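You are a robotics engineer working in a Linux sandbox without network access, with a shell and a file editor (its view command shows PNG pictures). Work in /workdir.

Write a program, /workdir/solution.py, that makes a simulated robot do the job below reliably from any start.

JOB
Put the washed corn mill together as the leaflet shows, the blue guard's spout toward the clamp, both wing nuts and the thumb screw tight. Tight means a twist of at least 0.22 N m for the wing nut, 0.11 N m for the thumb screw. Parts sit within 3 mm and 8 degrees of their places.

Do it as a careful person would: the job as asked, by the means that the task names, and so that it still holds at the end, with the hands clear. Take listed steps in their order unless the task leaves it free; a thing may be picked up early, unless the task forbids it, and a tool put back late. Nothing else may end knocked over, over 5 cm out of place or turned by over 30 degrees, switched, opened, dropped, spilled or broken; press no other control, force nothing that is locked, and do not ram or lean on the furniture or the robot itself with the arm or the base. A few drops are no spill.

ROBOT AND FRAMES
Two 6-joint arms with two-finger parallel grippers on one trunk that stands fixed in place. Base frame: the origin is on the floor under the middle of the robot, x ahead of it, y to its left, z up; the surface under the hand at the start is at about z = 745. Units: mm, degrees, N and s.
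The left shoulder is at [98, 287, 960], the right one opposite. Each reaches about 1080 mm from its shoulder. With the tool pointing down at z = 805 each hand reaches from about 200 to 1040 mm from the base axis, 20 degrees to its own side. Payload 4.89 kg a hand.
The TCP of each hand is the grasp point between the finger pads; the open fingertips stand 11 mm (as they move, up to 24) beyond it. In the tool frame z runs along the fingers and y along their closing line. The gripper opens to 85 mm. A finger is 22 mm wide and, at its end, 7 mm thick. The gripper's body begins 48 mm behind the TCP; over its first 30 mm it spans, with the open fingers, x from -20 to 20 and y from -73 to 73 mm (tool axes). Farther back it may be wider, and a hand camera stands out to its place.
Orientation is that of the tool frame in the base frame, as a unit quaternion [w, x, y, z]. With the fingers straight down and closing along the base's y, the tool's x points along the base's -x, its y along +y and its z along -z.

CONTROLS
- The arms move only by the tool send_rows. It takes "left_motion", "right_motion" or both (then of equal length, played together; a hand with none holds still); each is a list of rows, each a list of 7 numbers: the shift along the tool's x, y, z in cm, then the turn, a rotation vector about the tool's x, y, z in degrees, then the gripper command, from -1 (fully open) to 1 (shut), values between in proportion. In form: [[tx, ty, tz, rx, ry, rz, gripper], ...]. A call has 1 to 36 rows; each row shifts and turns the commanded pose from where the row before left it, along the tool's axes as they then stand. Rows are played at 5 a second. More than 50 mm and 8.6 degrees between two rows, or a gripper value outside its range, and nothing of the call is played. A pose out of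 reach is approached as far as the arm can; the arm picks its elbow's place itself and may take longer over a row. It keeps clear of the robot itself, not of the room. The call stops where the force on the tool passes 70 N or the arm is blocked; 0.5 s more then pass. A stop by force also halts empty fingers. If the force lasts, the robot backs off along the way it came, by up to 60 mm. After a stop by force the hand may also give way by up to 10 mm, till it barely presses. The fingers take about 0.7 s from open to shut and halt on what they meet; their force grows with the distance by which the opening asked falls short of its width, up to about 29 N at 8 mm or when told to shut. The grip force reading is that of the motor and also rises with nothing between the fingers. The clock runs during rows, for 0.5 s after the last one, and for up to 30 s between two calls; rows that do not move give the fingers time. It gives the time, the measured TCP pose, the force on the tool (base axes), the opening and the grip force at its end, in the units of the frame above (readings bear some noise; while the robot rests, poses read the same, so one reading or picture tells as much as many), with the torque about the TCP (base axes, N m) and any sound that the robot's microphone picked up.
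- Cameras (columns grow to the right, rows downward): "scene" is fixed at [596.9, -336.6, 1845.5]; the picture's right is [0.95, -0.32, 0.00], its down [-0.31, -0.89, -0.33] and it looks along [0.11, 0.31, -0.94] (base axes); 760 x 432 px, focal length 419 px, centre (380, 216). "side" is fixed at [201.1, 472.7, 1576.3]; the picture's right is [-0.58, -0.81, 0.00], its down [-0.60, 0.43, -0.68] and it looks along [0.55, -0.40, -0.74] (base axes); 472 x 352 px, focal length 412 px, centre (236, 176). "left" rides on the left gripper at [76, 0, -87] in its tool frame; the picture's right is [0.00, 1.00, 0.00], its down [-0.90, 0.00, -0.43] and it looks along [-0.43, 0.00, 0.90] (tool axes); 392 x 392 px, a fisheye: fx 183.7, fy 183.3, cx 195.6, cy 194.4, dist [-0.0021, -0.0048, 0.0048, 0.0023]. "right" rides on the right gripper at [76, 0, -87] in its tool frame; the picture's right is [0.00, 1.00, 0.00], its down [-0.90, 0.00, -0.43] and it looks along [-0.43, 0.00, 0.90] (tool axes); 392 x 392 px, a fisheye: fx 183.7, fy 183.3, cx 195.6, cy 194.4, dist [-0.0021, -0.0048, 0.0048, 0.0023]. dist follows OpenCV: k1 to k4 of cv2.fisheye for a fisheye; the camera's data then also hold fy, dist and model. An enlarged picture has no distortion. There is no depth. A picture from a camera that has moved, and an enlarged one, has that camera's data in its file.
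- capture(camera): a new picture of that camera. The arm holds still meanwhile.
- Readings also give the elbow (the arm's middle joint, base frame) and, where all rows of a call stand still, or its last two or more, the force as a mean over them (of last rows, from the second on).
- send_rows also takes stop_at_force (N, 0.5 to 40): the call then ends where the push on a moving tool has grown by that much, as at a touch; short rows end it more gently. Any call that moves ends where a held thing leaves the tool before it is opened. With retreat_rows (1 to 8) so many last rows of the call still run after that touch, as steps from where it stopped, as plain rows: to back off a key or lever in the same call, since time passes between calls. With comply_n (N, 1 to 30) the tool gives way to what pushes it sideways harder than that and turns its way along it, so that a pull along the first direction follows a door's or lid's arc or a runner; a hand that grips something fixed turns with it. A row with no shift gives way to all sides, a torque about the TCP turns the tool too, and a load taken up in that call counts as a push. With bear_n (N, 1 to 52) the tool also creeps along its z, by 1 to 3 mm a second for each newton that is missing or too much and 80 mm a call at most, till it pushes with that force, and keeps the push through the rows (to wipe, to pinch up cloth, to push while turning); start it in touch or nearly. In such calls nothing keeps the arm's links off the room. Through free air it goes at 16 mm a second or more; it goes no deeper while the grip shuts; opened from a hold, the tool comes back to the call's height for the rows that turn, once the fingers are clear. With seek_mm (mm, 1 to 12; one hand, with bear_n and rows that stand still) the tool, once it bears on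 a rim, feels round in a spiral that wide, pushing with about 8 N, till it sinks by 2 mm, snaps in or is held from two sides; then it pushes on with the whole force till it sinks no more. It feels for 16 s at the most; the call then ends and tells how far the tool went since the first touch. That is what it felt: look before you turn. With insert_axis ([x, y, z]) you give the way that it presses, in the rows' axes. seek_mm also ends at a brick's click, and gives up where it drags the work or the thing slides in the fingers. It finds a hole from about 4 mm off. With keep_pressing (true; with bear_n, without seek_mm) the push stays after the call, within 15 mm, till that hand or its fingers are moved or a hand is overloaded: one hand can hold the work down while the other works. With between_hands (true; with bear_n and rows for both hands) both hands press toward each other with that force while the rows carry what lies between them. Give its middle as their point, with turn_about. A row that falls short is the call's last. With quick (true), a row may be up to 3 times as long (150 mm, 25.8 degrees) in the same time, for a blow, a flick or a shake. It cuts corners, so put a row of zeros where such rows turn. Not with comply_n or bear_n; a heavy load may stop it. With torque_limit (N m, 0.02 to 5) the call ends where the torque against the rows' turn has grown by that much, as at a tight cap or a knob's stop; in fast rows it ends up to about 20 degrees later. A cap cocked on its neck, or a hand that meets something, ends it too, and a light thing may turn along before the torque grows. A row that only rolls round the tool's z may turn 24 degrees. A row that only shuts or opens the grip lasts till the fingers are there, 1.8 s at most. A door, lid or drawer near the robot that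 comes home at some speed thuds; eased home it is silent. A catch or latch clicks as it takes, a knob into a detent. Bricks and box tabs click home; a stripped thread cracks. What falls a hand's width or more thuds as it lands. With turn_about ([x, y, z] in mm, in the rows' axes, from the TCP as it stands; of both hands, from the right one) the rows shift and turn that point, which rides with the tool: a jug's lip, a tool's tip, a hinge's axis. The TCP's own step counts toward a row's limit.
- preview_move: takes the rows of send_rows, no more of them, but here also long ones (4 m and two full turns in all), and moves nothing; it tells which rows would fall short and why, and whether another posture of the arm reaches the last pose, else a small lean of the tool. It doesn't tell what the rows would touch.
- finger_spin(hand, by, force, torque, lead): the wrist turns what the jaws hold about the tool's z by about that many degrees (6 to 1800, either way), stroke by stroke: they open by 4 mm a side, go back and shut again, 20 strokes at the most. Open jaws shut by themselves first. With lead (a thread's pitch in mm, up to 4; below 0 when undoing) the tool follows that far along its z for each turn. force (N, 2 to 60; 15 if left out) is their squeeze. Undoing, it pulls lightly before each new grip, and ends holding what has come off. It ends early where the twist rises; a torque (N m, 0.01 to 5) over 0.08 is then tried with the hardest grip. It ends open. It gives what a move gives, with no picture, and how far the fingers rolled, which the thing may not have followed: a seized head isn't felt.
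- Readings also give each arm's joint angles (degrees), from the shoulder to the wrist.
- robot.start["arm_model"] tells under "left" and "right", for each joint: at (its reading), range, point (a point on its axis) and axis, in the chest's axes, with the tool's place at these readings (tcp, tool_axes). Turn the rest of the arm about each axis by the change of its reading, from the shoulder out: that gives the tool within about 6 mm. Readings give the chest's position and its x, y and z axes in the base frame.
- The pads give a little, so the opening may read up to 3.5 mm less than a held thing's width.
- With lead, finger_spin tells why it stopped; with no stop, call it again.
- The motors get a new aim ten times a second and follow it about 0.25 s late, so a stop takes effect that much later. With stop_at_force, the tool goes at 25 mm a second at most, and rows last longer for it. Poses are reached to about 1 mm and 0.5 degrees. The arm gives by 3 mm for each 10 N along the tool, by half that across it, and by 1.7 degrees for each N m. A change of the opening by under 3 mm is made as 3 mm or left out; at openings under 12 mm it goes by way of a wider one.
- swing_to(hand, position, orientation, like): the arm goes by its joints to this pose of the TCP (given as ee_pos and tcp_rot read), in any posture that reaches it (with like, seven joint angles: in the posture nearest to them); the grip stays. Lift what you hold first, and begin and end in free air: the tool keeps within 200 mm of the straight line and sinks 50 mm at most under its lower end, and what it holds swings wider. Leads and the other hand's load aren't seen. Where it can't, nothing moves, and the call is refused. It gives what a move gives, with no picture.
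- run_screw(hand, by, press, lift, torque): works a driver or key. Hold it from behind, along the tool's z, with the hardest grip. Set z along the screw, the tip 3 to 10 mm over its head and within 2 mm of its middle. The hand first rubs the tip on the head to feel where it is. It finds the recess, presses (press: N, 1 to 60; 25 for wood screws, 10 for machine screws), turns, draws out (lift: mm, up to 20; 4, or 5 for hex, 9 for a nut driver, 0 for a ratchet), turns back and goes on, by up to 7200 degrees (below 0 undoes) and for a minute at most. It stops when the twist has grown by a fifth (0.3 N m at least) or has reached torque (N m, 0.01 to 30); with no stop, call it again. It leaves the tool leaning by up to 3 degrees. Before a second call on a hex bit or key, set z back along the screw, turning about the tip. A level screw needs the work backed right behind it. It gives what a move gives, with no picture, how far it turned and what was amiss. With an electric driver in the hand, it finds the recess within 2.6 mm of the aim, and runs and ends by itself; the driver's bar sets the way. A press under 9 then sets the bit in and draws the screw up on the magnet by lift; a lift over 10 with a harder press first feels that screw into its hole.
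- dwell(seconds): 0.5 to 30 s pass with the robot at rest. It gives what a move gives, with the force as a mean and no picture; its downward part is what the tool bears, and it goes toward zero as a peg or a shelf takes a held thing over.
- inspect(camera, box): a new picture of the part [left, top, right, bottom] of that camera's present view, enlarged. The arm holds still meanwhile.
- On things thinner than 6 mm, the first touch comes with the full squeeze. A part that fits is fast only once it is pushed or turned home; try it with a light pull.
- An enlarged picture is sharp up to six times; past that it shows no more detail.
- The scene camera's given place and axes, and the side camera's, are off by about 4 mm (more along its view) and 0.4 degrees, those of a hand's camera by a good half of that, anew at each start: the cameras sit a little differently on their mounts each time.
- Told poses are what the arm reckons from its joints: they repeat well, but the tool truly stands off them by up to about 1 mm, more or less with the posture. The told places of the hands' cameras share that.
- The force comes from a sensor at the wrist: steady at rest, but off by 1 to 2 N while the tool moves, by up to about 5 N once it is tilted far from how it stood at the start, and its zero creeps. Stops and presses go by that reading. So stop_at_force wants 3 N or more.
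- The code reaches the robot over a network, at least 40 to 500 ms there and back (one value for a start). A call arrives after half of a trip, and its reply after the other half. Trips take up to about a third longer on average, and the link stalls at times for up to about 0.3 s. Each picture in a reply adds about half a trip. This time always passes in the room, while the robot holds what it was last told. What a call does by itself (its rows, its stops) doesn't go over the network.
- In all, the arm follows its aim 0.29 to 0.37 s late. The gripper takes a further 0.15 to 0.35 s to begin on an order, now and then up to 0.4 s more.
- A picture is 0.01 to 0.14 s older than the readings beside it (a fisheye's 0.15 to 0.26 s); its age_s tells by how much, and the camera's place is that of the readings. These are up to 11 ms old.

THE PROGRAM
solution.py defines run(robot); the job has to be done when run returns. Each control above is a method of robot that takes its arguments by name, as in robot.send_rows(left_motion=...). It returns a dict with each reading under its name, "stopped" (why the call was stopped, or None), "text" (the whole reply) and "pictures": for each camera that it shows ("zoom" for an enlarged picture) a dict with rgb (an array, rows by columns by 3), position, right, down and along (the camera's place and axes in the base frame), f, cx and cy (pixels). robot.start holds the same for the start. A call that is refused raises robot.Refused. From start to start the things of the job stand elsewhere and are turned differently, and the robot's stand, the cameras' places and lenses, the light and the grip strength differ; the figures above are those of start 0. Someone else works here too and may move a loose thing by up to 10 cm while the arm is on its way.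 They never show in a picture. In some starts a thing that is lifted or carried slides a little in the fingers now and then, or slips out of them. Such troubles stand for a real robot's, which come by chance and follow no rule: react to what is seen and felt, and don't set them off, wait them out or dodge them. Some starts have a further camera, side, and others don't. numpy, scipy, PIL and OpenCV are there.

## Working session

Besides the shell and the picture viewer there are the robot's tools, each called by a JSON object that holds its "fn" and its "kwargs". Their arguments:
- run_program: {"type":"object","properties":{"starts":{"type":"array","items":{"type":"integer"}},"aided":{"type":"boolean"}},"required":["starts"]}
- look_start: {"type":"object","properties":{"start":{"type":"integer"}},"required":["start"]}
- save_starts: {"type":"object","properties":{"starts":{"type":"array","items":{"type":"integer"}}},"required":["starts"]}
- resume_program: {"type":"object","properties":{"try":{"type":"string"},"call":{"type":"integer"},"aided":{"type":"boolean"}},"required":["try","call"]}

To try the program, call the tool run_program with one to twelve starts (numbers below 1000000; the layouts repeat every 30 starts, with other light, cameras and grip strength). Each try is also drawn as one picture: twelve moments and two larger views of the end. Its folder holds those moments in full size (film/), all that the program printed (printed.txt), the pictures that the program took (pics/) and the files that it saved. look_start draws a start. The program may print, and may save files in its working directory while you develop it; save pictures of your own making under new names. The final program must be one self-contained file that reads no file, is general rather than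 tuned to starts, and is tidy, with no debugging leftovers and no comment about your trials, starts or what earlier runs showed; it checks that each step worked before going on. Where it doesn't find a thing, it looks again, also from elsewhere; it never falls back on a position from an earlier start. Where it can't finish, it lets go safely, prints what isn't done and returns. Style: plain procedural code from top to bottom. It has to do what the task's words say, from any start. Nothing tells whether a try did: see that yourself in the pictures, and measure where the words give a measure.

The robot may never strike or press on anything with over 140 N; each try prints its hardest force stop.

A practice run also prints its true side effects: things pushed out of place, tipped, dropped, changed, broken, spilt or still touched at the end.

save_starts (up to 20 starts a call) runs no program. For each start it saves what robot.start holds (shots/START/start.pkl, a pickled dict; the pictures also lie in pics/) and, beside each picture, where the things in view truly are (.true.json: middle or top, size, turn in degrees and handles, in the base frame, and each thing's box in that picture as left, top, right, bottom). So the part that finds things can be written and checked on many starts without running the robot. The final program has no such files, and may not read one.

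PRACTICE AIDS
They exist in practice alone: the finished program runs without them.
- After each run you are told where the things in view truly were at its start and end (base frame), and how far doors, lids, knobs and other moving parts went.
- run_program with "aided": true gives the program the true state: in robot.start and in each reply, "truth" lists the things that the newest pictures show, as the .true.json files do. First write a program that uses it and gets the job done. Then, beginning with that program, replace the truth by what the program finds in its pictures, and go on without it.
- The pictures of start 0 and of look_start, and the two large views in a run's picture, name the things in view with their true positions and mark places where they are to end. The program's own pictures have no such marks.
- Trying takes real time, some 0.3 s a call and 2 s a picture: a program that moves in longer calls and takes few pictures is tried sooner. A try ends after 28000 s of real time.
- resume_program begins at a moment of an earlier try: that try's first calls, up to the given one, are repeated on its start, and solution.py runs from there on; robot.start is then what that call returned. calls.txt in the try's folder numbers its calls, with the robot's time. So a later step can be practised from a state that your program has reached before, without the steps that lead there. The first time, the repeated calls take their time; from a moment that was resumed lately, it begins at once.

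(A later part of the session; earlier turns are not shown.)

{"fn": "run_program", "kwargs": {"starts": [132,133,137,138,139,140]}}

```text
start 132: the program ran to its end; ended at 1961 s after 854 calls; force stops 0; side effects: none; picture: runs/061_start132/film.png
truly, at the start (base frame, mm): mill body middle [755.0, -47.0, 826.0], turned 5.0 degrees; auger middle [764.0, -262.0, 769.0], turned 57.0 degrees; ring burr middle [752.0, 344.0, 757.0], turned -97.0 degrees; hub burr middle [785.0, 210.0, 763.0], turned -90.0 degrees; meal guard middle [795.0, 115.0, 765.0], turned 180.0 degrees; thrust ring middle [864.0, -473.0, 757.0], turned -149.0 degrees; mill spring middle [726.0, -423.0, 761.0], turned -32.0 degrees; thrust cup middle [880.0, -212.0, 760.0], turned 34.0 degrees; mill yoke middle [962.0, 285.0, 779.0], turned 171.0 degrees; spacer sleeve middle [854.0, 330.0, 769.0], turned 168.0 degrees; fibre washer middle [705.0, 180.0, 766.0], turned -90.0 degrees; spacer sleeve middle [849.0, 234.0, 769.0], turned 144.0 degrees; fibre washer middle [705.0, 120.0, 766.0], turned -90.0 degrees; mill hopper middle [730.0, -329.0, 796.0], turned 90.0 degrees; wing nut middle [723.0, 252.0, 764.0], turned 19.0 degrees; wing nut middle [904.0, 92.0, 764.0], turned -15.0 degrees
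truly, at the end (base frame, mm): mill body middle [744.0, -5.0, 826.0], turned -30.0 degrees; auger middle [786.0, -28.0, 824.0], turned -157.0 degrees; ring burr middle [786.0, -28.0, 843.0], turned -150.0 degrees; hub burr middle [786.0, -28.0, 857.0], turned -71.0 degrees; meal guard middle [777.0, -24.0, 850.0], turned -29.0 degrees; thrust ring middle [787.0, -28.0, 870.0], turned -105.0 degrees; mill spring middle [786.0, -28.0, 880.0], turned 23.0 degrees; thrust cup middle [786.0, -28.0, 893.0], turned 38.0 degrees; mill yoke middle [786.0, -28.0, 894.0], turned 150.0 degrees; spacer sleeve middle [747.0, -96.0, 854.0], turned 123.0 degrees; fibre washer middle [824.0, 40.0, 881.0], turned -86.0 degrees; spacer sleeve middle [825.0, 39.0, 854.0], turned 138.0 degrees; fibre washer middle [747.0, -96.0, 881.0], turned -109.0 degrees; mill hopper middle [856.0, -68.0, 807.0], turned 82.0 degrees; wing nut middle [747.0, -96.0, 893.0], turned -37.0 degrees; wing nut middle [824.0, 40.0, 893.0], turned -36.0 degrees
Fitted: auger
Fitted: ring burr
Fitted: hub burr
Fitted: guard
Fitted: thrust ring
Fitted: spring
Fitted: cup
Fitted: sleeve
Fitted: sleeve
Fitted: yoke
Fitted: washer
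Fitted: washer
Fitted: wing nut
Fitted: wing nut
Fitted: thumb screw
Fitted: hopper

start 133: the program ran to its end; ended at 1544 s after 796 calls; force stops 0; side effects: none; picture: runs/061_start133/film.png
truly, at the start (base frame, mm): mill body middle [738.0, -195.0, 826.0], turned -163.0 degrees; auger middle [980.0, -494.0, 812.0], turned 3.0 degrees; ring burr middle [660.0, 188.0, 757.0], turned 51.0 degrees; hub burr middle [763.0, 179.0, 763.0], turned -12.0 degrees; meal guard middle [818.0, 19.0, 765.0], turned 179.0 degrees; thrust ring middle [748.0, -536.0, 757.0], turned -49.0 degrees; mill spring middle [897.0, -514.0, 761.0], turned -42.0 degrees; thrust cup middle [1023.0, -449.0, 751.0], turned 92.0 degrees; mill yoke middle [930.0, 120.0, 779.0], turned 0.0 degrees; spacer sleeve middle [808.0, 270.0, 753.0], turned 9.0 degrees; fibre washer middle [705.0, 80.0, 766.0], turned -90.0 degrees; spacer sleeve middle [839.0, 210.0, 769.0], turned -84.0 degrees; fibre washer middle [705.0, 20.0, 766.0], turned -90.0 degrees; mill hopper middle [730.0, -429.0, 796.0], turned 90.0 degrees; wing nut middle [870.0, 154.0, 764.0], turned 109.0 degrees; wing nut middle [1043.0, 80.0, 755.0], turned 27.0 degrees
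truly, at the end (base frame, mm): mill body middle [732.0, -187.0, 826.0], turned 134.0 degrees; auger middle [698.0, -152.0, 824.0], turned 14.0 degrees; ring burr middle [698.0, -153.0, 843.0], turned 14.0 degrees; hub burr middle [698.0, -152.0, 857.0], turned -75.0 degrees; meal guard middle [704.0, -159.0, 850.0], turned 135.0 degrees; thrust ring middle [698.0, -153.0, 870.0], turned 15.0 degrees; mill spring middle [698.0, -152.0, 880.0], turned -58.0 degrees; thrust cup middle [699.0, -152.0, 893.0], turned 78.0 degrees; mill yoke middle [699.0, -153.0, 894.0], turned -46.0 degrees; spacer sleeve middle [753.0, -98.0, 854.0], turned 86.0 degrees; fibre washer middle [642.0, -207.0, 881.0], turned -111.0 degrees; spacer sleeve middle [642.0, -207.0, 854.0], turned -101.0 degrees; fibre washer middle [754.0, -99.0, 881.0], turned -102.0 degrees; mill hopper middle [641.0, -95.0, 807.0], turned -93.0 degrees; wing nut middle [642.0, -207.0, 893.0], turned 113.0 degrees; wing nut middle [754.0, -98.0, 893.0], turned 8.0 degrees
Fitted: auger
Fitted: ring burr
Fitted: hub burr
Fitted: guard
Fitted: thrust ring
Fitted: spring
Fitted: cup
Fitted: sleeve
Fitted: sleeve
Fitted: yoke
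Fitted: washer
Fitted: washer
Fitted: wing nut
Fitted: wing nut
Fitted: thumb screw
Fitted: hopper

start 137: the program ran to its end; ended at 781 s after 513 calls; force stops 0; side effects: none; picture: runs/061_start137/film.png
truly, at the start (base frame, mm): mill body middle [855.0, -204.0, 826.0], turned 110.0 degrees; auger middle [998.0, -458.0, 812.0], turned -60.0 degrees; ring burr middle [762.0, 184.0, 758.0], turned -124.0 degrees; hub burr middle [785.0, 110.0, 763.0], turned -90.0 degrees; meal guard middle [795.0, 15.0, 765.0], turned -180.0 degrees; thrust ring middle [784.0, -555.0, 757.0], turned -105.0 degrees; mill spring middle [871.0, -561.0, 761.0], turned -107.0 degrees; thrust cup middle [672.0, -249.0, 760.0], turned 138.0 degrees; mill yoke middle [999.0, 181.0, 760.0], turned -180.0 degrees; spacer sleeve middle [701.0, 222.0, 769.0], turned 169.0 degrees; fibre washer middle [705.0, 80.0, 766.0], turned -90.0 degrees; spacer sleeve middle [823.0, 227.0, 769.0], turned 115.0 degrees; fibre washer middle [705.0, 20.0, 766.0], turned -90.0 degrees; mill hopper middle [730.0, -429.0, 796.0], turned 90.0 degrees; wing nut middle [869.0, 235.0, 764.0], turned 127.0 degrees; wing nut middle [882.0, 32.0, 764.0], turned 150.0 degrees
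truly, at the end (base frame, mm): mill body middle [747.0, -165.0, 826.0], turned 135.0 degrees; auger middle [713.0, -132.0, 824.0], turned 104.0 degrees; ring burr middle [713.0, -132.0, 843.0], turned -165.0 degrees; hub burr middle [713.0, -132.0, 857.0], turned -74.0 degrees; meal guard middle [721.0, -138.0, 850.0], turned 135.0 degrees; thrust ring middle [713.0, -132.0, 870.0], turned -67.0 degrees; mill spring middle [871.0, -561.0, 761.0], turned -107.0 degrees; thrust cup middle [672.0, -249.0, 760.0], turned 138.0 degrees; mill yoke middle [999.0, 181.0, 760.0], turned -180.0 degrees; spacer sleeve middle [701.0, 222.0, 769.0], turned 169.0 degrees; fibre washer middle [705.0, 80.0, 766.0], turned -90.0 degrees; spacer sleeve middle [823.0, 227.0, 769.0], turned 115.0 degrees; fibre washer middle [705.0, 20.0, 766.0], turned -90.0 degrees; mill hopper middle [730.0, -429.0, 796.0], turned 90.0 degrees; wing nut middle [869.0, 235.0, 764.0], turned 127.0 degrees; wing nut middle [882.0, 32.0, 764.0], turned 150.0 degrees
Fitted: auger
Fitted: ring burr
Fitted: hub burr
Fitted: guard
Fitted: thrust ring
Stopped: the spring could not be found. Not done: spring, cup, sleeve, sleeve, yoke, washer, washer, wing nut, wing nut, thumb screw, hopper

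start 138: the program ran to its end; ended at 1493 s after 806 calls; force stops 0; side effects: none; picture: runs/061_start138/film.png
truly, at the start (base frame, mm): mill body middle [791.0, -59.0, 826.0], turned -8.0 degrees; auger middle [1010.0, -370.0, 812.0], turned -151.0 degrees; ring burr middle [789.0, 313.0, 758.0], turned -90.0 degrees; hub burr middle [789.0, 223.0, 763.0], turned -90.0 degrees; meal guard middle [799.0, 127.0, 765.0], turned 180.0 degrees; thrust ring middle [853.0, -398.0, 757.0], turned 165.0 degrees; mill spring middle [747.0, -450.0, 761.0], turned 71.0 degrees; thrust cup middle [898.0, -226.0, 760.0], turned 10.0 degrees; mill yoke middle [973.0, 287.0, 777.0], turned 11.0 degrees; spacer sleeve middle [686.0, 349.0, 769.0], turned -30.0 degrees; fibre washer middle [709.0, 193.0, 766.0], turned -90.0 degrees; spacer sleeve middle [872.0, 295.0, 769.0], turned 10.0 degrees; fibre washer middle [709.0, 133.0, 766.0], turned -90.0 degrees; mill hopper middle [732.0, -317.0, 796.0], turned 90.0 degrees; wing nut middle [865.0, 345.0, 764.0], turned 154.0 degrees; wing nut middle [874.0, 166.0, 764.0], turned 42.0 degrees
truly, at the end (base frame, mm): mill body middle [743.0, 6.0, 826.0], turned -31.0 degrees; auger middle [784.0, -19.0, 824.0], turned -150.0 degrees; ring burr middle [784.0, -19.0, 843.0], turned -91.0 degrees; hub burr middle [784.0, -19.0, 857.0], turned -150.0 degrees; meal guard middle [775.0, -13.0, 850.0], turned -30.0 degrees; thrust ring middle [784.0, -18.0, 870.0], turned -177.0 degrees; mill spring middle [783.0, -19.0, 880.0], turned 118.0 degrees; thrust cup middle [784.0, -19.0, 893.0], turned 26.0 degrees; mill yoke middle [784.0, -19.0, 894.0], turned -31.0 degrees; spacer sleeve middle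 [824.0, 48.0, 854.0], turned -32.0 degrees; fibre washer middle [824.0, 47.0, 881.0], turned -95.0 degrees; spacer sleeve middle [743.0, -86.0, 854.0], turned -10.0 degrees; fibre washer middle [743.0, -85.0, 881.0], turned -103.0 degrees; mill hopper middle [853.0, -60.0, 807.0], turned 74.0 degrees; wing nut middle [824.0, 48.0, 893.0], turned 142.0 degrees; wing nut middle [744.0, -86.0, 893.0], turned -54.0 degrees
Fitted: auger
Fitted: ring burr
Fitted: hub burr
Fitted: guard
Fitted: thrust ring
Fitted: spring
Fitted: cup
Fitted: sleeve
Fitted: sleeve
Fitted: yoke
Fitted: washer
Fitted: washer
Fitted: wing nut
Fitted: wing nut
Fitted: thumb screw
Fitted: hopper

start 139: the program ran to its end; ended at 1615 s after 833 calls; force stops 0; side effects: none; picture: runs/061_start139/film.png
truly, at the start (base frame, mm): mill body middle [843.0, -16.0, 826.0], turned 24.0 degrees; auger middle [803.0, -281.0, 768.0], turned 93.0 degrees; ring burr middle [785.0, 350.0, 758.0], turned -90.0 degrees; hub burr middle [788.0, 275.0, 763.0], turned -79.0 degrees; meal guard middle [795.0, 165.0, 765.0], turned 180.0 degrees; thrust ring middle [849.0, -453.0, 757.0], turned -177.0 degrees; mill spring middle [944.0, -413.0, 761.0], turned 23.0 degrees; thrust cup middle [971.0, -194.0, 758.0], turned -5.0 degrees; mill yoke middle [930.0, 270.0, 779.0], turned 0.0 degrees; spacer sleeve middle [643.0, 342.0, 753.0], turned 90.0 degrees; fibre washer middle [705.0, 230.0, 766.0], turned -90.0 degrees; spacer sleeve middle [716.0, 366.0, 769.0], turned 156.0 degrees; fibre washer middle [705.0, 170.0, 766.0], turned -90.0 degrees; mill hopper middle [730.0, -279.0, 796.0], turned 90.0 degrees; wing nut middle [866.0, 400.0, 759.0], turned 82.0 degrees;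 wing nut middle [1056.0, 216.0, 755.0], turned -97.0 degrees
truly, at the end (base frame, mm): mill body middle [740.0, 6.0, 826.0], turned -30.0 degrees; auger middle [782.0, -18.0, 824.0], turned 107.0 degrees; ring burr middle [782.0, -19.0, 843.0], turned -90.0 degrees; hub burr middle [782.0, -17.0, 857.0], turned -72.0 degrees; meal guard middle [773.0, -14.0, 850.0], turned -30.0 degrees; thrust ring middle [782.0, -18.0, 870.0], turned 155.0 degrees; mill spring middle [783.0, -17.0, 880.0], turned 45.0 degrees; thrust cup middle [782.0, -18.0, 893.0], turned 18.0 degrees; mill yoke middle [782.0, -19.0, 894.0], turned -30.0 degrees; spacer sleeve middle [820.0, 50.0, 854.0], turned 102.0 degrees; fibre washer middle [742.0, -85.0, 881.0], turned -114.0 degrees; spacer sleeve middle [742.0, -86.0, 854.0], turned 81.0 degrees; fibre washer middle [820.0, 50.0, 881.0], turned -96.0 degrees; mill hopper middle [851.0, -59.0, 807.0], turned 66.0 degrees; wing nut middle [742.0, -86.0, 893.0], turned -68.0 degrees; wing nut middle [820.0, 49.0, 893.0], turned -126.0 degrees
Fitted: auger
Fitted: ring burr
Fitted: hub burr
Fitted: guard
Fitted: thrust ring
Fitted: spring
Fitted: cup
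Fitted: sleeve
Fitted: sleeve
Fitted: yoke
Fitted: washer
Fitted: washer
Fitted: wing nut
Fitted: wing nut
Fitted: thumb screw
Fitted: hopper

start 140: the program ran to its end; ended at 589 s after 393 calls; force stops 0; side effects: none; picture: runs/061_start140/film.png
truly, at the start (base frame, mm): mill body middle [872.0, -72.0, 826.0], turned -91.0 degrees; auger middle [999.0, -97.0, 769.0], turned -135.0 degrees; ring burr middle [835.0, 350.0, 758.0], turned -90.0 degrees; hub burr middle [835.0, 260.0, 763.0], turned -90.0 degrees; meal guard middle [863.0, 166.0, 765.0], turned 106.0 degrees; thrust ring middle [929.0, -298.0, 757.0], turned 124.0 degrees; mill spring middle [812.0, -374.0, 761.0], turned 16.0 degrees; thrust cup middle [739.0, -74.0, 760.0], turned -58.0 degrees; mill yoke middle [1021.0, 307.0, 777.0], turned -16.0 degrees; spacer sleeve middle [721.0, 365.0, 769.0], turned 96.0 degrees; fibre washer middle [755.0, 230.0, 766.0], turned -90.0 degrees; spacer sleeve middle [835.0, 417.0, 753.0], turned 179.0 degrees; fibre washer middle [755.0, 170.0, 766.0], turned -90.0 degrees; mill hopper middle [780.0, -279.0, 796.0], turned 90.0 degrees; wing nut middle [913.0, 335.0, 764.0], turned -90.0 degrees; wing nut middle [913.0, 250.0, 764.0], turned -90.0 degrees
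truly, at the end (base frame, mm): mill body middle [796.0, 4.0, 826.0], turned 136.0 degrees; auger middle [1002.0, -94.0, 769.0], turned -134.0 degrees; ring burr middle [835.0, 350.0, 758.0], turned -90.0 degrees; hub burr middle [835.0, 260.0, 763.0], turned -90.0 degrees; meal guard middle [863.0, 166.0, 765.0], turned 106.0 degrees; thrust ring middle [929.0, -298.0, 757.0], turned 124.0 degrees; mill spring middle [812.0, -374.0, 761.0], turned 16.0 degrees; thrust cup middle [739.0, -74.0, 760.0], turned -58.0 degrees; mill yoke middle [1021.0, 307.0, 777.0], turned -16.0 degrees; spacer sleeve middle [721.0, 365.0, 769.0], turned 96.0 degrees; fibre washer middle [755.0, 230.0, 766.0], turned -90.0 degrees; spacer sleeve middle [835.0, 417.0, 753.0], turned 179.0 degrees; fibre washer middle [755.0, 170.0, 766.0], turned -90.0 degrees; mill hopper middle [780.0, -279.0, 796.0], turned 90.0 degrees; wing nut middle [913.0, 335.0, 764.0], turned -90.0 degrees; wing nut middle [913.0, 250.0, 764.0], turned -90.0 degrees
Stopped: the auger could not be found. Not done: auger, ring burr, hub burr, guard, thrust ring, spring, cup, sleeve, sleeve, yoke, washer, washer, wing nut, wing nut, thumb screw, hopper
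```

```bash
cd /workdir; cat tools/lastpics.py; for r in 137 140; do echo == $r; ls runs/061_start$r/pics/*_zoom.png | wc -l;  ls runs/061_start$r/pics/*_zoom.png | tail -1; done; sed -n 100,200p runs/061_start140/calls.txt | cut -c1-110
```

```text
# lastpics.py RUN first last: the pictures with these numbers, and the point each looks at on the bench
import sys,glob,json,cv2,numpy as np
run='/workdir/runs/'+sys.argv[1];a,b=map(int,sys.argv[2:4]);ims=[];n0=int(sys.argv[4]) if len(sys.argv)>4 else 200
for f in sorted(glob.glob(run+'/pics/*_zoom.json'),key=lambda f:int(f.split('/')[-1].split('_')[0])):
    n=int(f.split('/')[-1].split('_')[0])
    if not a<=n<=b: continue
    j=json.load(open(f));im=cv2.imread(f[:-4]+'png');h=im.shape[0]/2
    r=np.array(j['along'])+np.array(j['right'])*(h-j['cx'])/j['f']+np.array(j['down'])*(h-j['cy'])/j['f'];p=j['position']+r*(757-j['position'][2])/r[2]
    c=cv2.resize(im,(n0,n0),interpolation=cv2.INTER_AREA);cv2.putText(c,'%d %.0f,%.0f'%(n,p[0],p[1]),(3,n0-6),0,.45,(0,255,255),1);ims.append(c)
print(len(ims));w=1400//n0;ims=ims[:w*6]
while len(ims)%w: ims.append(ims[0]*0)
cv2.imwrite('/workdir/tmp/a.png',np.vstack([np.hstack(ims[k:k+w]) for k in range(0,len(ims),w)]))
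== 137
221
runs/061_start137/pics/558_zoom.png
== 140
184
runs/061_start140/pics/431_zoom.png
100 157.6 s send_rows
101 157.6 s inspect
102 163.6 s send_rows
103 163.7 s inspect
104 197.6 s send_rows
105 200.6 s send_rows
106 200.6 s inspect
107 202.6 s send_rows
108 202.7 s inspect
109 204.7 s send_rows
110 204.8 s inspect
111 206.8 s send_rows
112 206.8 s inspect
113 209.8 s send_rows
114 209.9 s inspect
115 212.0 s send_rows
116 212.1 s inspect
117 214.3 s send_rows
118 214.3 s inspect
119 216.1 s send_rows
120 216.2 s inspect
121 218.8 s send_rows
122 218.8 s inspect
123 220.7 s send_rows
124 220.7 s inspect
125 222.6 s send_rows
126 222.7 s inspect
127 224.7 s send_rows
128 224.7 s inspect
129 226.9 s send_rows
130 227.0 s inspect
131 229.0 s send_rows
132 229.1 s inspect
133 233.7 s send_rows
134 238.1 s send_rows
135 238.1 s inspect
136 240.1 s send_rows
137 240.2 s inspect
138 241.9 s send_rows
139 241.9 s inspect
140 243.9 s send_rows
141 244.0 s inspect
142 247.7 s send_rows
143 247.8 s inspect
144 250.0 s send_rows
145 250.0 s inspect
146 255.2 s send_rows
147 255.3 s inspect
148 257.4 s send_rows
149 257.5 s inspect
150 260.3 s send_rows
151 260.4 s inspect
152 262.3 s send_rows
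153 262.4 s inspect
154 264.7 s send_rows
155 264.7 s inspect
156 266.7 s send_rows
157 266.8 s inspect
158 269.7 s send_rows
159 269.8 s inspect
160 271.7 s send_rows
161 271.8 s inspect
162 273.9 s send_rows
163 274.0 s inspect
164 276.0 s send_rows
165 276.0 s inspect
166 278.1 s send_rows
167 278.1 s inspect
168 280.1 s send_rows
169 280.2 s inspect
170 282.0 s send_rows
171 282.1 s inspect
172 283.9 s send_rows
173 283.9 s inspect
174 287.6 s send_rows
175 289.7 s send_rows
176 289.7 s inspect
177 291.7 s send_rows
178 291.8 s inspect
179 294.4 s send_rows
180 294.5 s inspect
181 296.5 s send_rows
182 296.6 s inspect
183 298.8 s send_rows
184 298.9 s inspect
185 300.7 s send_rows
186 300.7 s inspect
187 303.0 s send_rows
188 303.1 s inspect
189 305.0 s send_rows
190 305.0 s inspect
191 306.9 s send_rows
192 306.9 s inspect
193 308.7 s send_rows
194 308.8 s inspect
195 311.1 s send_rows
196 311.2 s inspect
197 313.4 s send_rows
198 313.4 s inspect
199 318.0 s send_rows
200 322.2 s send_rows
```

```bash
cd /workdir && cat src/50_look.py
```

```text
# ---------------------------------------------------------------- looking

FLAT, SLIDING = np.eye(6)[:, [0, 1, 2, 5]], np.eye(6)[:, [0, 1, 5]]
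CLOSING_IN = (3, 2, 1.4, 1, 0.7, 0.5, 0.4, 0.3)
SEEN = 0.3  # the share of a thing's edges that a picture has to confirm


def named(name):
    return next(thing for thing in STATE["things"] if thing["name"] == name)


def middle_of(thing):
    return carry(thing["pose"], thing["model"]["middle"])


def pieces_of(thing):
    """The known things that make up a thing, or that it is a patch of."""
    return thing.get("pieces", [thing])


def tilt_of(T):
    """The angle between a pose's z axis and the vertical."""
    return angle(T[..., :3, 2], Z)


def picture(hand, point, size):
    """An enlarged picture, size mm across, of a place from where the hand is."""
    tool, lens, load = tool_of(hand), STATE["fisheye"][hand], held_by(hand)
    ray = carry(inv(tool @ STATE["lens"][hand]), point)
    half = np.clip(np.arctan2(size / 2, np.linalg.norm(ray)) * lens["f"], 32, 130)
    middle = unit(ray[:2]) * np.radians(angle(ray, Z)) * lens["f"] + (lens["cx"], lens["cy"])
    middle = np.clip(middle, half, np.array(lens["rgb"].shape[1::-1]) - half - 1)
    reply = STATE["robot"].inspect(camera=hand, box=[int(v) for v in (*(middle - half), *(middle + half))])
    shot = dict(reply["pictures"]["zoom"], position=(tool @ STATE["lens"][hand])[:3, 3])
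    return dict(make_view(shot, hand), load=load, fingers=(tool, opening_of(hand)),
                carried=np.zeros((0, 3)) if load is None else placed(load, "hull"))


def covered(views, thing):
    """The views, with all else that is known to stand near the thing as cover."""
    others = [t for t in STATE["things"] if t["pose"] is not None and not t["hand"]
              and not any(t is piece for piece in pieces_of(thing))]
    near = [placed(t, "hull") for t in others if np.linalg.norm(middle_of(t) - middle_of(thing))
            < t["model"]["radius"] + thing["model"]["radius"] + 120]
    return [dict(v, cover=np.concatenate([*near, v["carried"][:0 if v["load"] is thing else None]]))
            for v in views]


def aimed(hand, eye, target, roll=0.0, aside=-0.2):
    """Tool pose that puts the camera at eye, with the target well beside the fingers."""
    T = turn(Z, heading(target - shoulder(hand)) + roll) @ DOWN
    T = swing(carry(T, unit(Z + aside * X)), target - eye) @ T
    return pose(eye - carry(T, STATE["lens"][hand][:3, 3])) @ T


def viewpoints(hand, thing, count, facing=None, rolls=(0,)):
    """Tool poses that show a thing well from different sides; the tool keeps its facing where it can."""
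    middle, lens = middle_of(thing), STATE["lens"][hand]
    sides = [turn(Z, a)[:3, :3] @ turn(Y, s)[:3, 2] for s, step in ((8, 120), (25, 45), (42, 30), (56, 30))
             for a in range(0, 360, step)]
    eyes = [middle + (140 + 1.5 * thing["model"]["radius"] + more) * side for side in sides for more in (0, 70)]
    poses = [aimed(hand, eye, middle, roll, aside) for eye in eyes for roll in rolls for aside in (-0.2, 0.2)]
    if facing is not None:
        poses += [pose(eye - facing[:3, :3] @ lens[:3, 3], facing[:3, :3]) for eye in eyes]
    points, others, marks = obstacles(), obstacles(pieces_of(thing)), placed(thing, "rough")
    others = others[np.linalg.norm(others - middle, axis=1) < 300]
    options = []
    for T in poses:
        eye = (T @ lens)[:3, 3]
        off_axis = angle(middle - eye, (T @ lens)[:3, 2])
        if off_axis < 38 and slack(hand, T) > 2 and room(hand, T, points) > 14:
            seen = (unhidden(marks, others, eye, middle, 7.0)
                    & past_fingers(marks, eye, T, opening_of(hand)))
            cost = np.linalg.norm(eye - middle) / 700 + (off_axis / 70) ** 2 + (angle(eye - middle, Z) / 100) ** 3
            options.append((T, unit(eye - middle), 1.5 * seen.mean() - cost))
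    chosen, last = [], tool_of(hand) if facing is None else facing

    def worth(option):
        T, side, merit = option
        apart = min([angle(side, other) for _, other, _ in chosen] + [55]) / 55
        rolled = min([angle(T[:3, 1], other[:3, 1]) for other, _, _ in chosen] + [90]) / 90
        turning = np.linalg.norm(rotvec(inv(last) @ T))
        return merit + 0.7 * apart + (0.7 * rolled if len(rolls) > 1 else -0.2 * turning)

    while options and len(chosen) < count:
        chosen.append(max(options, key=worth))
        T, side, _ = chosen[-1]
        options = [o for o in options if angle(o[1], side) > 22 or angle(o[0][:3, 1], T[:3, 1]) > 45]
    return [T for T, _, _ in chosen]


def look_at(hand, thing, count=2, facing=None, rolls=(0,), spare=30):
    """Pictures of a thing from several sides."""
    open_if_empty(hand)
    spots, views = viewpoints(hand, thing, count, facing, rolls), []
    while spots:
        here = joints(hand, tool_of(hand))
        T = spots.pop(int(np.argmin([np.abs(joints(hand, T) - here).max() for T in spots])))
        if travel(hand, T):
            views.append(picture(hand, middle_of(thing), 2 * thing["model"]["radius"] + spare))
    return views


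def patch(thing, point, radius):
    """What lies of a thing within a radius of a point in its frame."""
    model = thing["model"]

    def within(key, reach):
        return np.linalg.norm(model[key] - point, axis=1) < reach

    edges = {key: model[key][within("at", radius)] for key in ("at", "along", "n1", "n2", "sharp")}
    return dict(thing, pieces=[thing], model=dict(
        model, **edges, middle=np.array(point, float), radius=radius,
        skin=model["skin"][within("skin", radius + 60)], rough=model["rough"][within("rough", radius)]))


def chroma(view):
    """A picture's colours, in the terms of the palette."""
    return view["tone"][..., [0, 2]] - view["tone"][..., 1:2]


def colours_of(view):
    """For each colour of the palette, a mask of the pixels that come nearest to it."""
    tints = chroma(view) - STATE["mat colour"].get(view["camera"], 0)
    nearest = cdist(tints.reshape(-1, 2), list(PALETTE.values())).argmin(1).reshape(tints.shape[:2])
    return {name: nearest == k for k, name in enumerate(PALETTE)}


def right_colour(thing, T, views):
    """Whether the pictures show a thing's colour at a pose. Steel may mirror a good deal of red or blue."""
    points, seen = carry(T, thing["model"]["hull"][::7]), dict.fromkeys([*PALETTE, None], 0)
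    for view in covered(views, thing):
        shown = in_picture(view, project(view, points))
        shown &= unhidden(points, view["cover"], camera_of(view)[:3, 3], points.mean(0), 2.0)
        seen[None] += shown.sum()
        for colour, mask in colours_of(view).items():
            seen[colour] += values_at(mask, project(view, points[shown])).sum()
    if thing["colour"] == "steel":
        return max(seen["green"], seen["brass"], seen["red"] / 2, seen["blue"] / 2) < 0.27 * seen[None]
    return seen[thing["colour"]] > 0.25 * seen[None]


def track(thing, views, reaches=CLOSING_IN, off=0):
    """The thing's pose near where it is thought to be, and the share of its edges that confirm it."""
    model, views = thing["model"], covered(views, thing)
    T = refine(model, jiggle(model, thing["pose"], views, off) if off else thing["pose"], views, reaches)
    length, share = agreement(model, T, views, reaches[-1])
    if tilt_of(T) < 15:
        level = refine(model, about(carry(T, model["middle"]), swing(T[:3, 2], Z)) @ T, views, reaches[-4:], FLAT)
        if agreement(model, level, views, reaches[-1])[0] > 0.86 * length:
            T = level
    return T, share


def twirl(thing, T, views):
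    """The pose turned about the thing's own axis to the heading that the pictures bear out best."""
    model, views = thing["model"], covered(views, thing)
    poses = T @ turn(Z, np.arange(0, 360 / thing["fold"], 6))
    return max(poses, key=lambda T: agreement(model, T, views, 1.0)[0])


def centre(hand, thing, turning=False):
    """Corrects a thing's place by one picture from where the hand is; tells whether the thing is there.

    It is moved across the line of sight alone, and level rather than up or down."""
    model, middle = thing["model"], middle_of(thing)
    views = covered([picture(hand, middle, 2 * model["radius"] + 20)], thing)
    sight = middle - camera_of(views[0])[:3, 3]
    level = unit(np.cross(sight + 1e-3 * X, Z))
    free = np.array([[*level, 0, 0, 0], [*unit(np.cross(level, sight) * [1, 1, 0.4]), 0, 0, 0], [0, 0, 0, *Z]])
    T = refine(model, thing["pose"], views, CLOSING_IN, free[:3 if turning else 2].T)
    trace("centre", thing, views, T, agreement(model, T, views)[1])
    if agreement(model, T, views)[1] < 0.8 * SEEN:
        return False
    thing["pose"] = T
    return True


def sight(hand, thing, turning):
    """Centres a thing from a spot close by, where neither the hand nor its load hides it."""
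    start, points, load = STATE["aim"][hand], obstacles(), held_by(hand)
    moves = [(0, 0, 0)] + [(r * np.cos(a), r * np.sin(a), up) for r in (18, 36, 65, 95) for up in (0, 30)
                           for a in np.radians(heading(start[:3, 1]) + np.arange(0, 360, 45))]

    def in_sight(T):
        view = dict(camera=hand, told=T @ STATE["lens"][hand], rgb=np.zeros((400, 400)), f=150, c=np.full(2, 200),
                    fingers=(T, opening_of(hand)), load=load, carried=carry(T @ load["grip"], load["model"]["hull"]))
        return len(seen_edges(thing["model"], thing["pose"], covered([view], thing)[0]))

    needed = min(room(hand, start, points) - 2, 8)
    spots = [T for T in pose(moves) @ start
             if all(slack(hand, P) > -1 and room(hand, P, points) > needed for P in straight(start, T, 18))]
    edges = np.array([in_sight(T) for T in spots])
    worth = edges / edges.max(initial=1) - np.array([np.linalg.norm((T - start)[:3, 3]) for T in spots]) / 180
    for k in np.argsort(-worth)[:2]:
        there = np.allclose(spots[k], start) or play(hand, straight(start, spots[k]) + [spots[k]])
        found = there and centre(hand, thing, turning)
        if not (glide(hand, start) and load["hand"]):
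            break
        if found:
            return True
    return False


def grounded(thing, T, views):
    """The pose, moved along the line of sight till the thing rests on the bench, if it nearly does."""
    model = thing["model"]
    points = carry(T, model["hull"])
    floor = floor_under(points)
    gap = np.min(points[:, 2] - floor) - np.clip(T[2, 2] * model["hull"][:, 2].min(), 0, 1)
    if abs(gap) > 4.5 or np.ptp(floor) > 0:
        return T
    sight = np.sum([unit(points.mean(0) - camera_of(view)[:3, 3]) for view in views], 0)
    T = pose((np.clip(gap, -0.5, 0.5) - gap) * sight / sight[2]) @ T
    return refine(model, T, covered(views, thing), CLOSING_IN[2:], SLIDING)


def sight_pads(hand):
    """Pictures of the finger pads, which show roughly how the hand's camera sits."""
    pads = []
    for width in (34, OPEN):
        set_fingers(hand, width)
        rest(hand)
        for side in (0, 180):
            T = tool_of(hand) @ turn(Z, side) @ shift(0, opening_of(hand) / 2, finger_tip(opening_of(hand)))
            view = dict(picture(hand, carry(T, (0, 3, -14)), 55), fingers=None)
            pads.append((T, view, seen_edges(PAD, T, view)))

    def pads_seen(mount):
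        STATE["mount"][hand] = mount
        return sum(edge_offsets(PAD, T, view, k, 0.5)[3].sum() for T, view, k in pads)

    STATE["mount"][hand] = max((shift(x, y) for x in np.arange(-6, 6.1, 0.75) for y in range(-6, 7)), key=pads_seen)
    STATE["pads"][hand] = [(PAD, T, view, 0) for T, view, _ in pads]


def calibrate(hand, thing):
    """Measures how the hand's camera really sits, from the finger pads and views of a thing; gives its height."""
    views = covered(look_at(hand, thing, 4, rolls=(-100, -50, 0, 50, 100)), thing)
    T = track(thing, views)[0]
    for reach in (1.5, 1.5, 1.2, 1.2, 1, 1, 0.8, 0.8, 0.6, 0.5, 0.4, 0.4):
        rows, gaps, weights, middle = [], [], [], carry(T, thing["model"]["middle"])
        for model, at, view, loose in STATE["pads"][hand] + [(thing["model"], T, view, 1) for view in views]:
            points, side, offset, merit = edge_offsets(model, at, view, seen_edges(model, at, view), reach)
            camera = camera_of(view)
            local = side @ camera[:3, :3]
            rows.append(np.c_[-local, -np.cross(carry(inv(camera), points), local) / 300,
                              loose * side, loose * np.cross(points - middle, side) / 50])
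            gaps.append(offset)
            weights.append(merit ** 0.5 * 200 / max(len(merit), 200))
        move = robust_step(np.concatenate(rows), np.concatenate(gaps), np.concatenate(weights), reach)
        STATE["mount"][hand] = STATE["mount"][hand] @ pose(move[:3]) @ spin(move[3:6] / 300)
        T = pose(move[6:9]) @ about(middle, spin(move[9:] / 50)) @ T
    thing["pose"] = T
    trace("mount", hand, STATE["mount"][hand][:3, 3], np.degrees(rotvec(STATE["mount"][hand])), T[:3, 3],
          np.array([agreement(m, at, [v])[1] for m, at, v, _ in STATE["pads"][hand]]), agreement(thing["model"], T, views)[1])
    return T[2, 3]
```

```bash
cd /workdir && ls runs/061_start140/pics/*_zoom.png | sed 's/.*\///;s/_.*//' | tr '\n' ' '; echo; awk '{print $1,$2,$4}' runs/061_start140/calls.txt | sed -n 201,400p | tr '\n' ';' | sed 's/send_rows/m/g;s/inspect/I/g'; ./py tools/lastpics.py 061_start140 330 431 170; cp tmp/a.png tmp/b.png;  ./py tools/lastpics.py 061_start137 470 558 170
```

```text
004 007 008 012 013 017 020 021 025 026 031 033 035 038 040 042 045 047 049 052 054 056 060 063 065 067 070 072 074 077 079 081 084 086 088 091 093 095 098 100 104 107 109 112 116 118 121 123 127 129 131 133 136 138 140 142 144 146 149 151 153 155 159 161 163 165 167 169 172 174 176 178 180 182 185 187 189 191 193 195 197 199 203 205 207 209 211 214 216 218 220 222 224 226 230 232 234 236 238 240 243 245 247 249 251 253 255 257 260 262 264 266 268 270 274 278 287 289 291 293 295 297 299 301 304 306 308 310 312 314 316 318 323 325 327 329 331 333 335 337 340 342 344 346 348 350 352 354 356 358 360 362 366 368 370 372 374 376 378 380 382 384 386 389 392 394 396 398 400 402 404 407 409 411 413 415 417 419 421 423 425 427 429 431 
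201 322.2 I;202 324.2 m;203 324.3 I;204 326.0 m;205 326.1 I;206 328.1 m;207 328.1 I;208 331.9 m;209 332.0 I;210 334.0 m;211 334.0 I;212 339.6 m;213 339.6 I;214 341.7 m;215 341.7 I;216 344.8 m;217 344.9 I;218 346.8 m;219 346.9 I;220 349.2 m;221 349.3 I;222 351.3 m;223 351.4 I;224 354.5 m;225 354.5 I;226 356.5 m;227 356.6 I;228 358.9 m;229 359.0 I;230 361.0 m;231 361.1 I;232 363.1 m;233 363.1 I;234 365.1 m;235 365.2 I;236 367.9 m;237 367.9 I;238 370.6 m;239 370.7 I;240 374.8 m;241 378.6 m;242 378.6 I;243 379.7 m;244 381.4 m;245 382.9 m;246 383.0 I;247 384.2 m;248 388.2 m;249 389.3 m;250 391.1 m;251 392.0 m;252 397.3 m;253 402.2 m;254 402.3 I;255 404.7 m;256 404.7 I;257 408.5 m;258 408.5 I;259 410.5 m;260 410.6 I;261 413.0 m;262 413.0 I;263 415.9 m;264 416.0 I;265 419.5 m;266 419.5 I;267 422.4 m;268 422.5 I;269 424.7 m;270 424.7 I;271 426.5 m;272 426.6 I;273 428.9 m;274 429.0 I;275 430.9 m;276 431.0 I;277 432.8 m;278 432.9 I;279 434.9 m;280 434.9 I;281 437.1 m;282 437.2 I;283 440.0 m;284 440.1 I;285 441.9 m;286 446.4 m;287 450.5 m;288 450.6 I;289 453.4 m;290 453.5 I;291 456.1 m;292 456.2 I;293 458.2 m;294 458.2 I;295 462.0 m;296 462.1 I;297 464.6 m;298 464.6 I;299 470.1 m;300 470.1 I;301 472.1 m;302 472.2 I;303 475.3 m;304 475.4 I;305 477.2 m;306 477.2 I;307 479.6 m;308 479.7 I;309 481.7 m;310 481.7 I;311 484.3 m;312 484.3 I;313 486.3 m;314 486.4 I;315 488.5 m;316 488.6 I;317 490.6 m;318 490.6 I;319 492.7 m;320 492.7 I;321 494.7 m;322 494.8 I;323 496.6 m;324 496.6 I;325 498.4 m;326 498.5 I;327 502.1 m;328 504.2 m;329 504.3 I;330 506.2 m;331 506.3 I;332 509.1 m;333 509.2 I;334 511.2 m;335 511.2 I;336 513.5 m;337 513.5 I;338 515.3 m;339 515.4 I;340 518.2 m;341 518.2 I;342 520.1 m;343 520.2 I;344 522.0 m;345 522.1 I;346 523.9 m;347 523.9 I;348 527.0 m;349 527.1 I;350 529.3 m;351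 529.3 I;352 533.9 m;353 538.2 m;354 538.2 I;355 540.2 m;356 540.3 I;357 542.1 m;358 542.1 I;359 544.1 m;360 544.2 I;361 548.0 m;362 548.1 I;363 550.5 m;364 550.5 I;365 556.2 m;366 556.2 I;367 558.2 m;368 558.3 I;369 561.5 m;370 561.6 I;371 563.4 m;372 563.5 I;373 565.6 m;374 565.6 I;375 567.8 m;376 567.9 I;377 571.0 m;378 571.0 I;379 573.0 m;380 573.1 I;381 575.4 m;382 575.5 I;383 577.4 m;384 577.5 I;385 579.5 m;386 579.6 I;387 581.6 m;388 581.6 I;389 583.5 m;390 583.5 I;391 585.3 m;392 585.4 I;393 589.0 m;48
42
```

View /workdir/tmp/b.png

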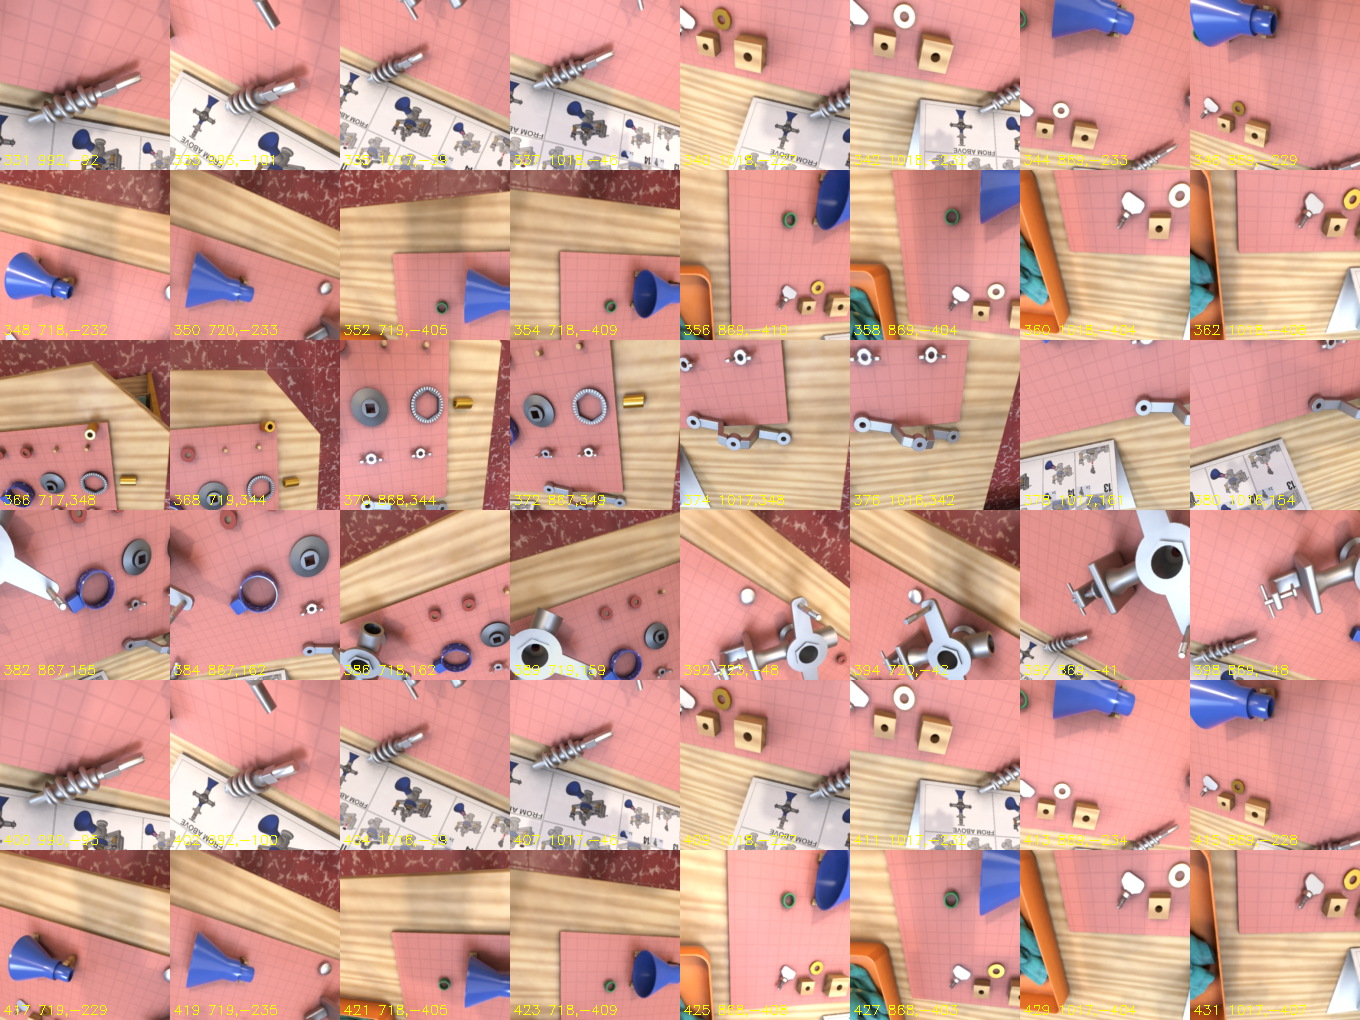

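View /workdir/tmp/a.png

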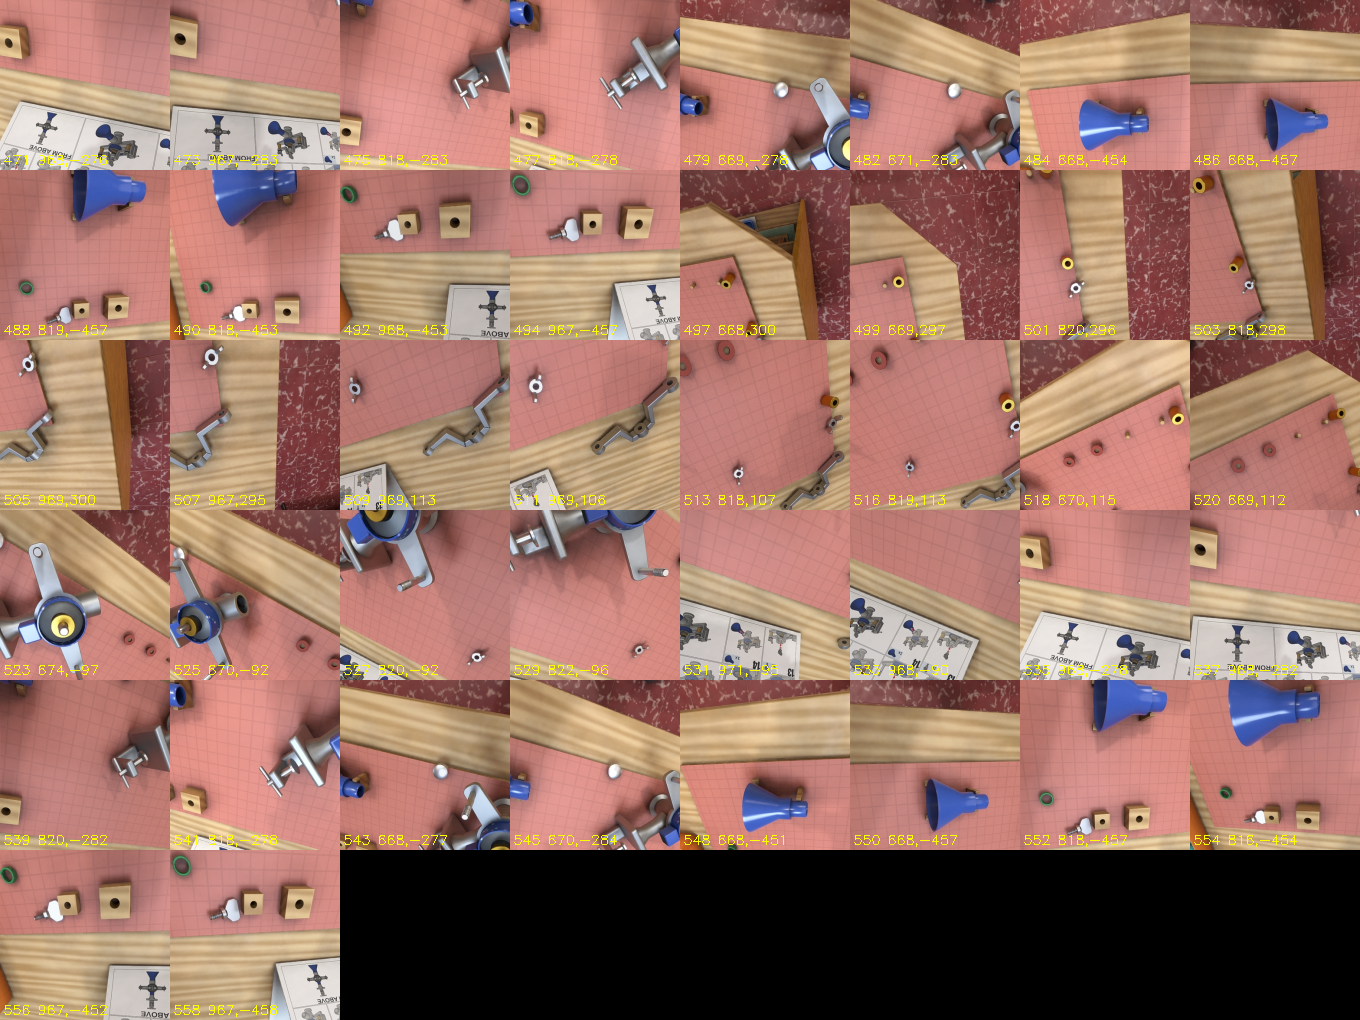

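```bash
cd /workdir && ls runs/*_start{17,47,77,107,20,50,80,110} -d 2>/dev/null | while read d; do echo $d $(ls $d | grep -c cp_); done; grep -n "PALETTE" -A3 src/20_parts.py | head -20; cat tools/around.py; cat tools/off.py
```

```text
runs/017_start17 1
runs/036_start17 0
runs/040_start17 17
runs/041_start17 0
runs/042_start17 0
runs/045_start47 17
runs/046_start20 0
runs/050_start77 17
156:PALETTE = {"mat": (0, 0), "wood": (-0.21, -0.22), "steel": (-0.33, 0.04), "blue": (-0.33, 0.4),
157-           "brass": (-0.14, -0.55), "green": (-0.6, -0.24), "red": (0.17, -0.02)}
158-
159-PAD = make_model([slab([(11, -37.5), *[(7 + 4 * np.cos(a), 4 * np.sin(a) - 4) for a in np.radians(np.arange(5) * 22.5)],
# crops round a point from all pictures of a run that show it: around.py RUN x y z halfmm first last [max]
import sys,glob,json,cv2,numpy as np
run='/workdir/runs/'+sys.argv[1];p=np.array(sys.argv[2:5],float);half=float(sys.argv[5]);a,b=map(int,sys.argv[6:8]);ims=[]
for f in sorted(glob.glob(run+'/pics/*_zoom.json'),key=lambda f:int(f.split('/')[-1].split('_')[0])):
    n=int(f.split('/')[-1].split('_')[0])
    if not a<=n<=b: continue
    j=json.load(open(f));d=p-j['position'];z=d@j['along']
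    if z<30: continue
    u=j['cx']+j['f']*(d@j['right'])/z;v=j['cy']+j['f']*(d@j['down'])/z;im=cv2.imread(f[:-4]+'png')
    if not(5<u<im.shape[1]-5 and 5<v<im.shape[0]-5): continue
    s=int(half*j['f']/z);c=cv2.resize(cv2.getRectSubPix(im,(2*s,2*s),(u,v)),(240,240),interpolation=cv2.INTER_CUBIC)
    cv2.putText(c,str(n),(3,232),0,.55,(0,255,255),2);ims.append(c)
print(len(ims));ims=ims[:int(sys.argv[8]) if len(sys.argv)>8 else 18]
while len(ims)%6: ims.append(ims[0]*0)
cv2.imwrite('/workdir/tmp/a.png',np.vstack([np.hstack(ims[k:k+6]) for k in range(0,len(ims),6)]))
# offline: load src + harness with a checkpoint
import glob,pickle,sys
exec('\n\n'.join(open(f).read() for f in sorted(glob.glob('/workdir/src/*.py'))+['/workdir/tools/x_aid.py']))
def put_tool(h,T,opening=None):
    q=Rotation.from_matrix(T[:3,:3]).as_quat();STATE['now'][h+'_ee_pos']=T[:3,3].tolist();STATE['now'][h+'_tcp_rot']=[q[3],*q[:3]];STATE['aim'][h]=T
    if opening is not None: STATE['now'][h+'_opening']=opening
def load_cp(f):
    S=pickle.load(open(f,'rb'));STATE.clear();STATE.update(S,now={'time':0})
    STATE['things']=[{**KINDS[t['name']],'not_at':[],'fell':False,**t} for t in S['things']]
    STATE['furniture']=[dict(model=m,pose=p,hand=None) for m,p in zip((LEAFLET,TRAY,FIXTURES),S['furn'])]
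    for h in HANDS: put_tool(h,STATE['aim'][h],(1-STATE['grip'][h])/2*OPEN)
```

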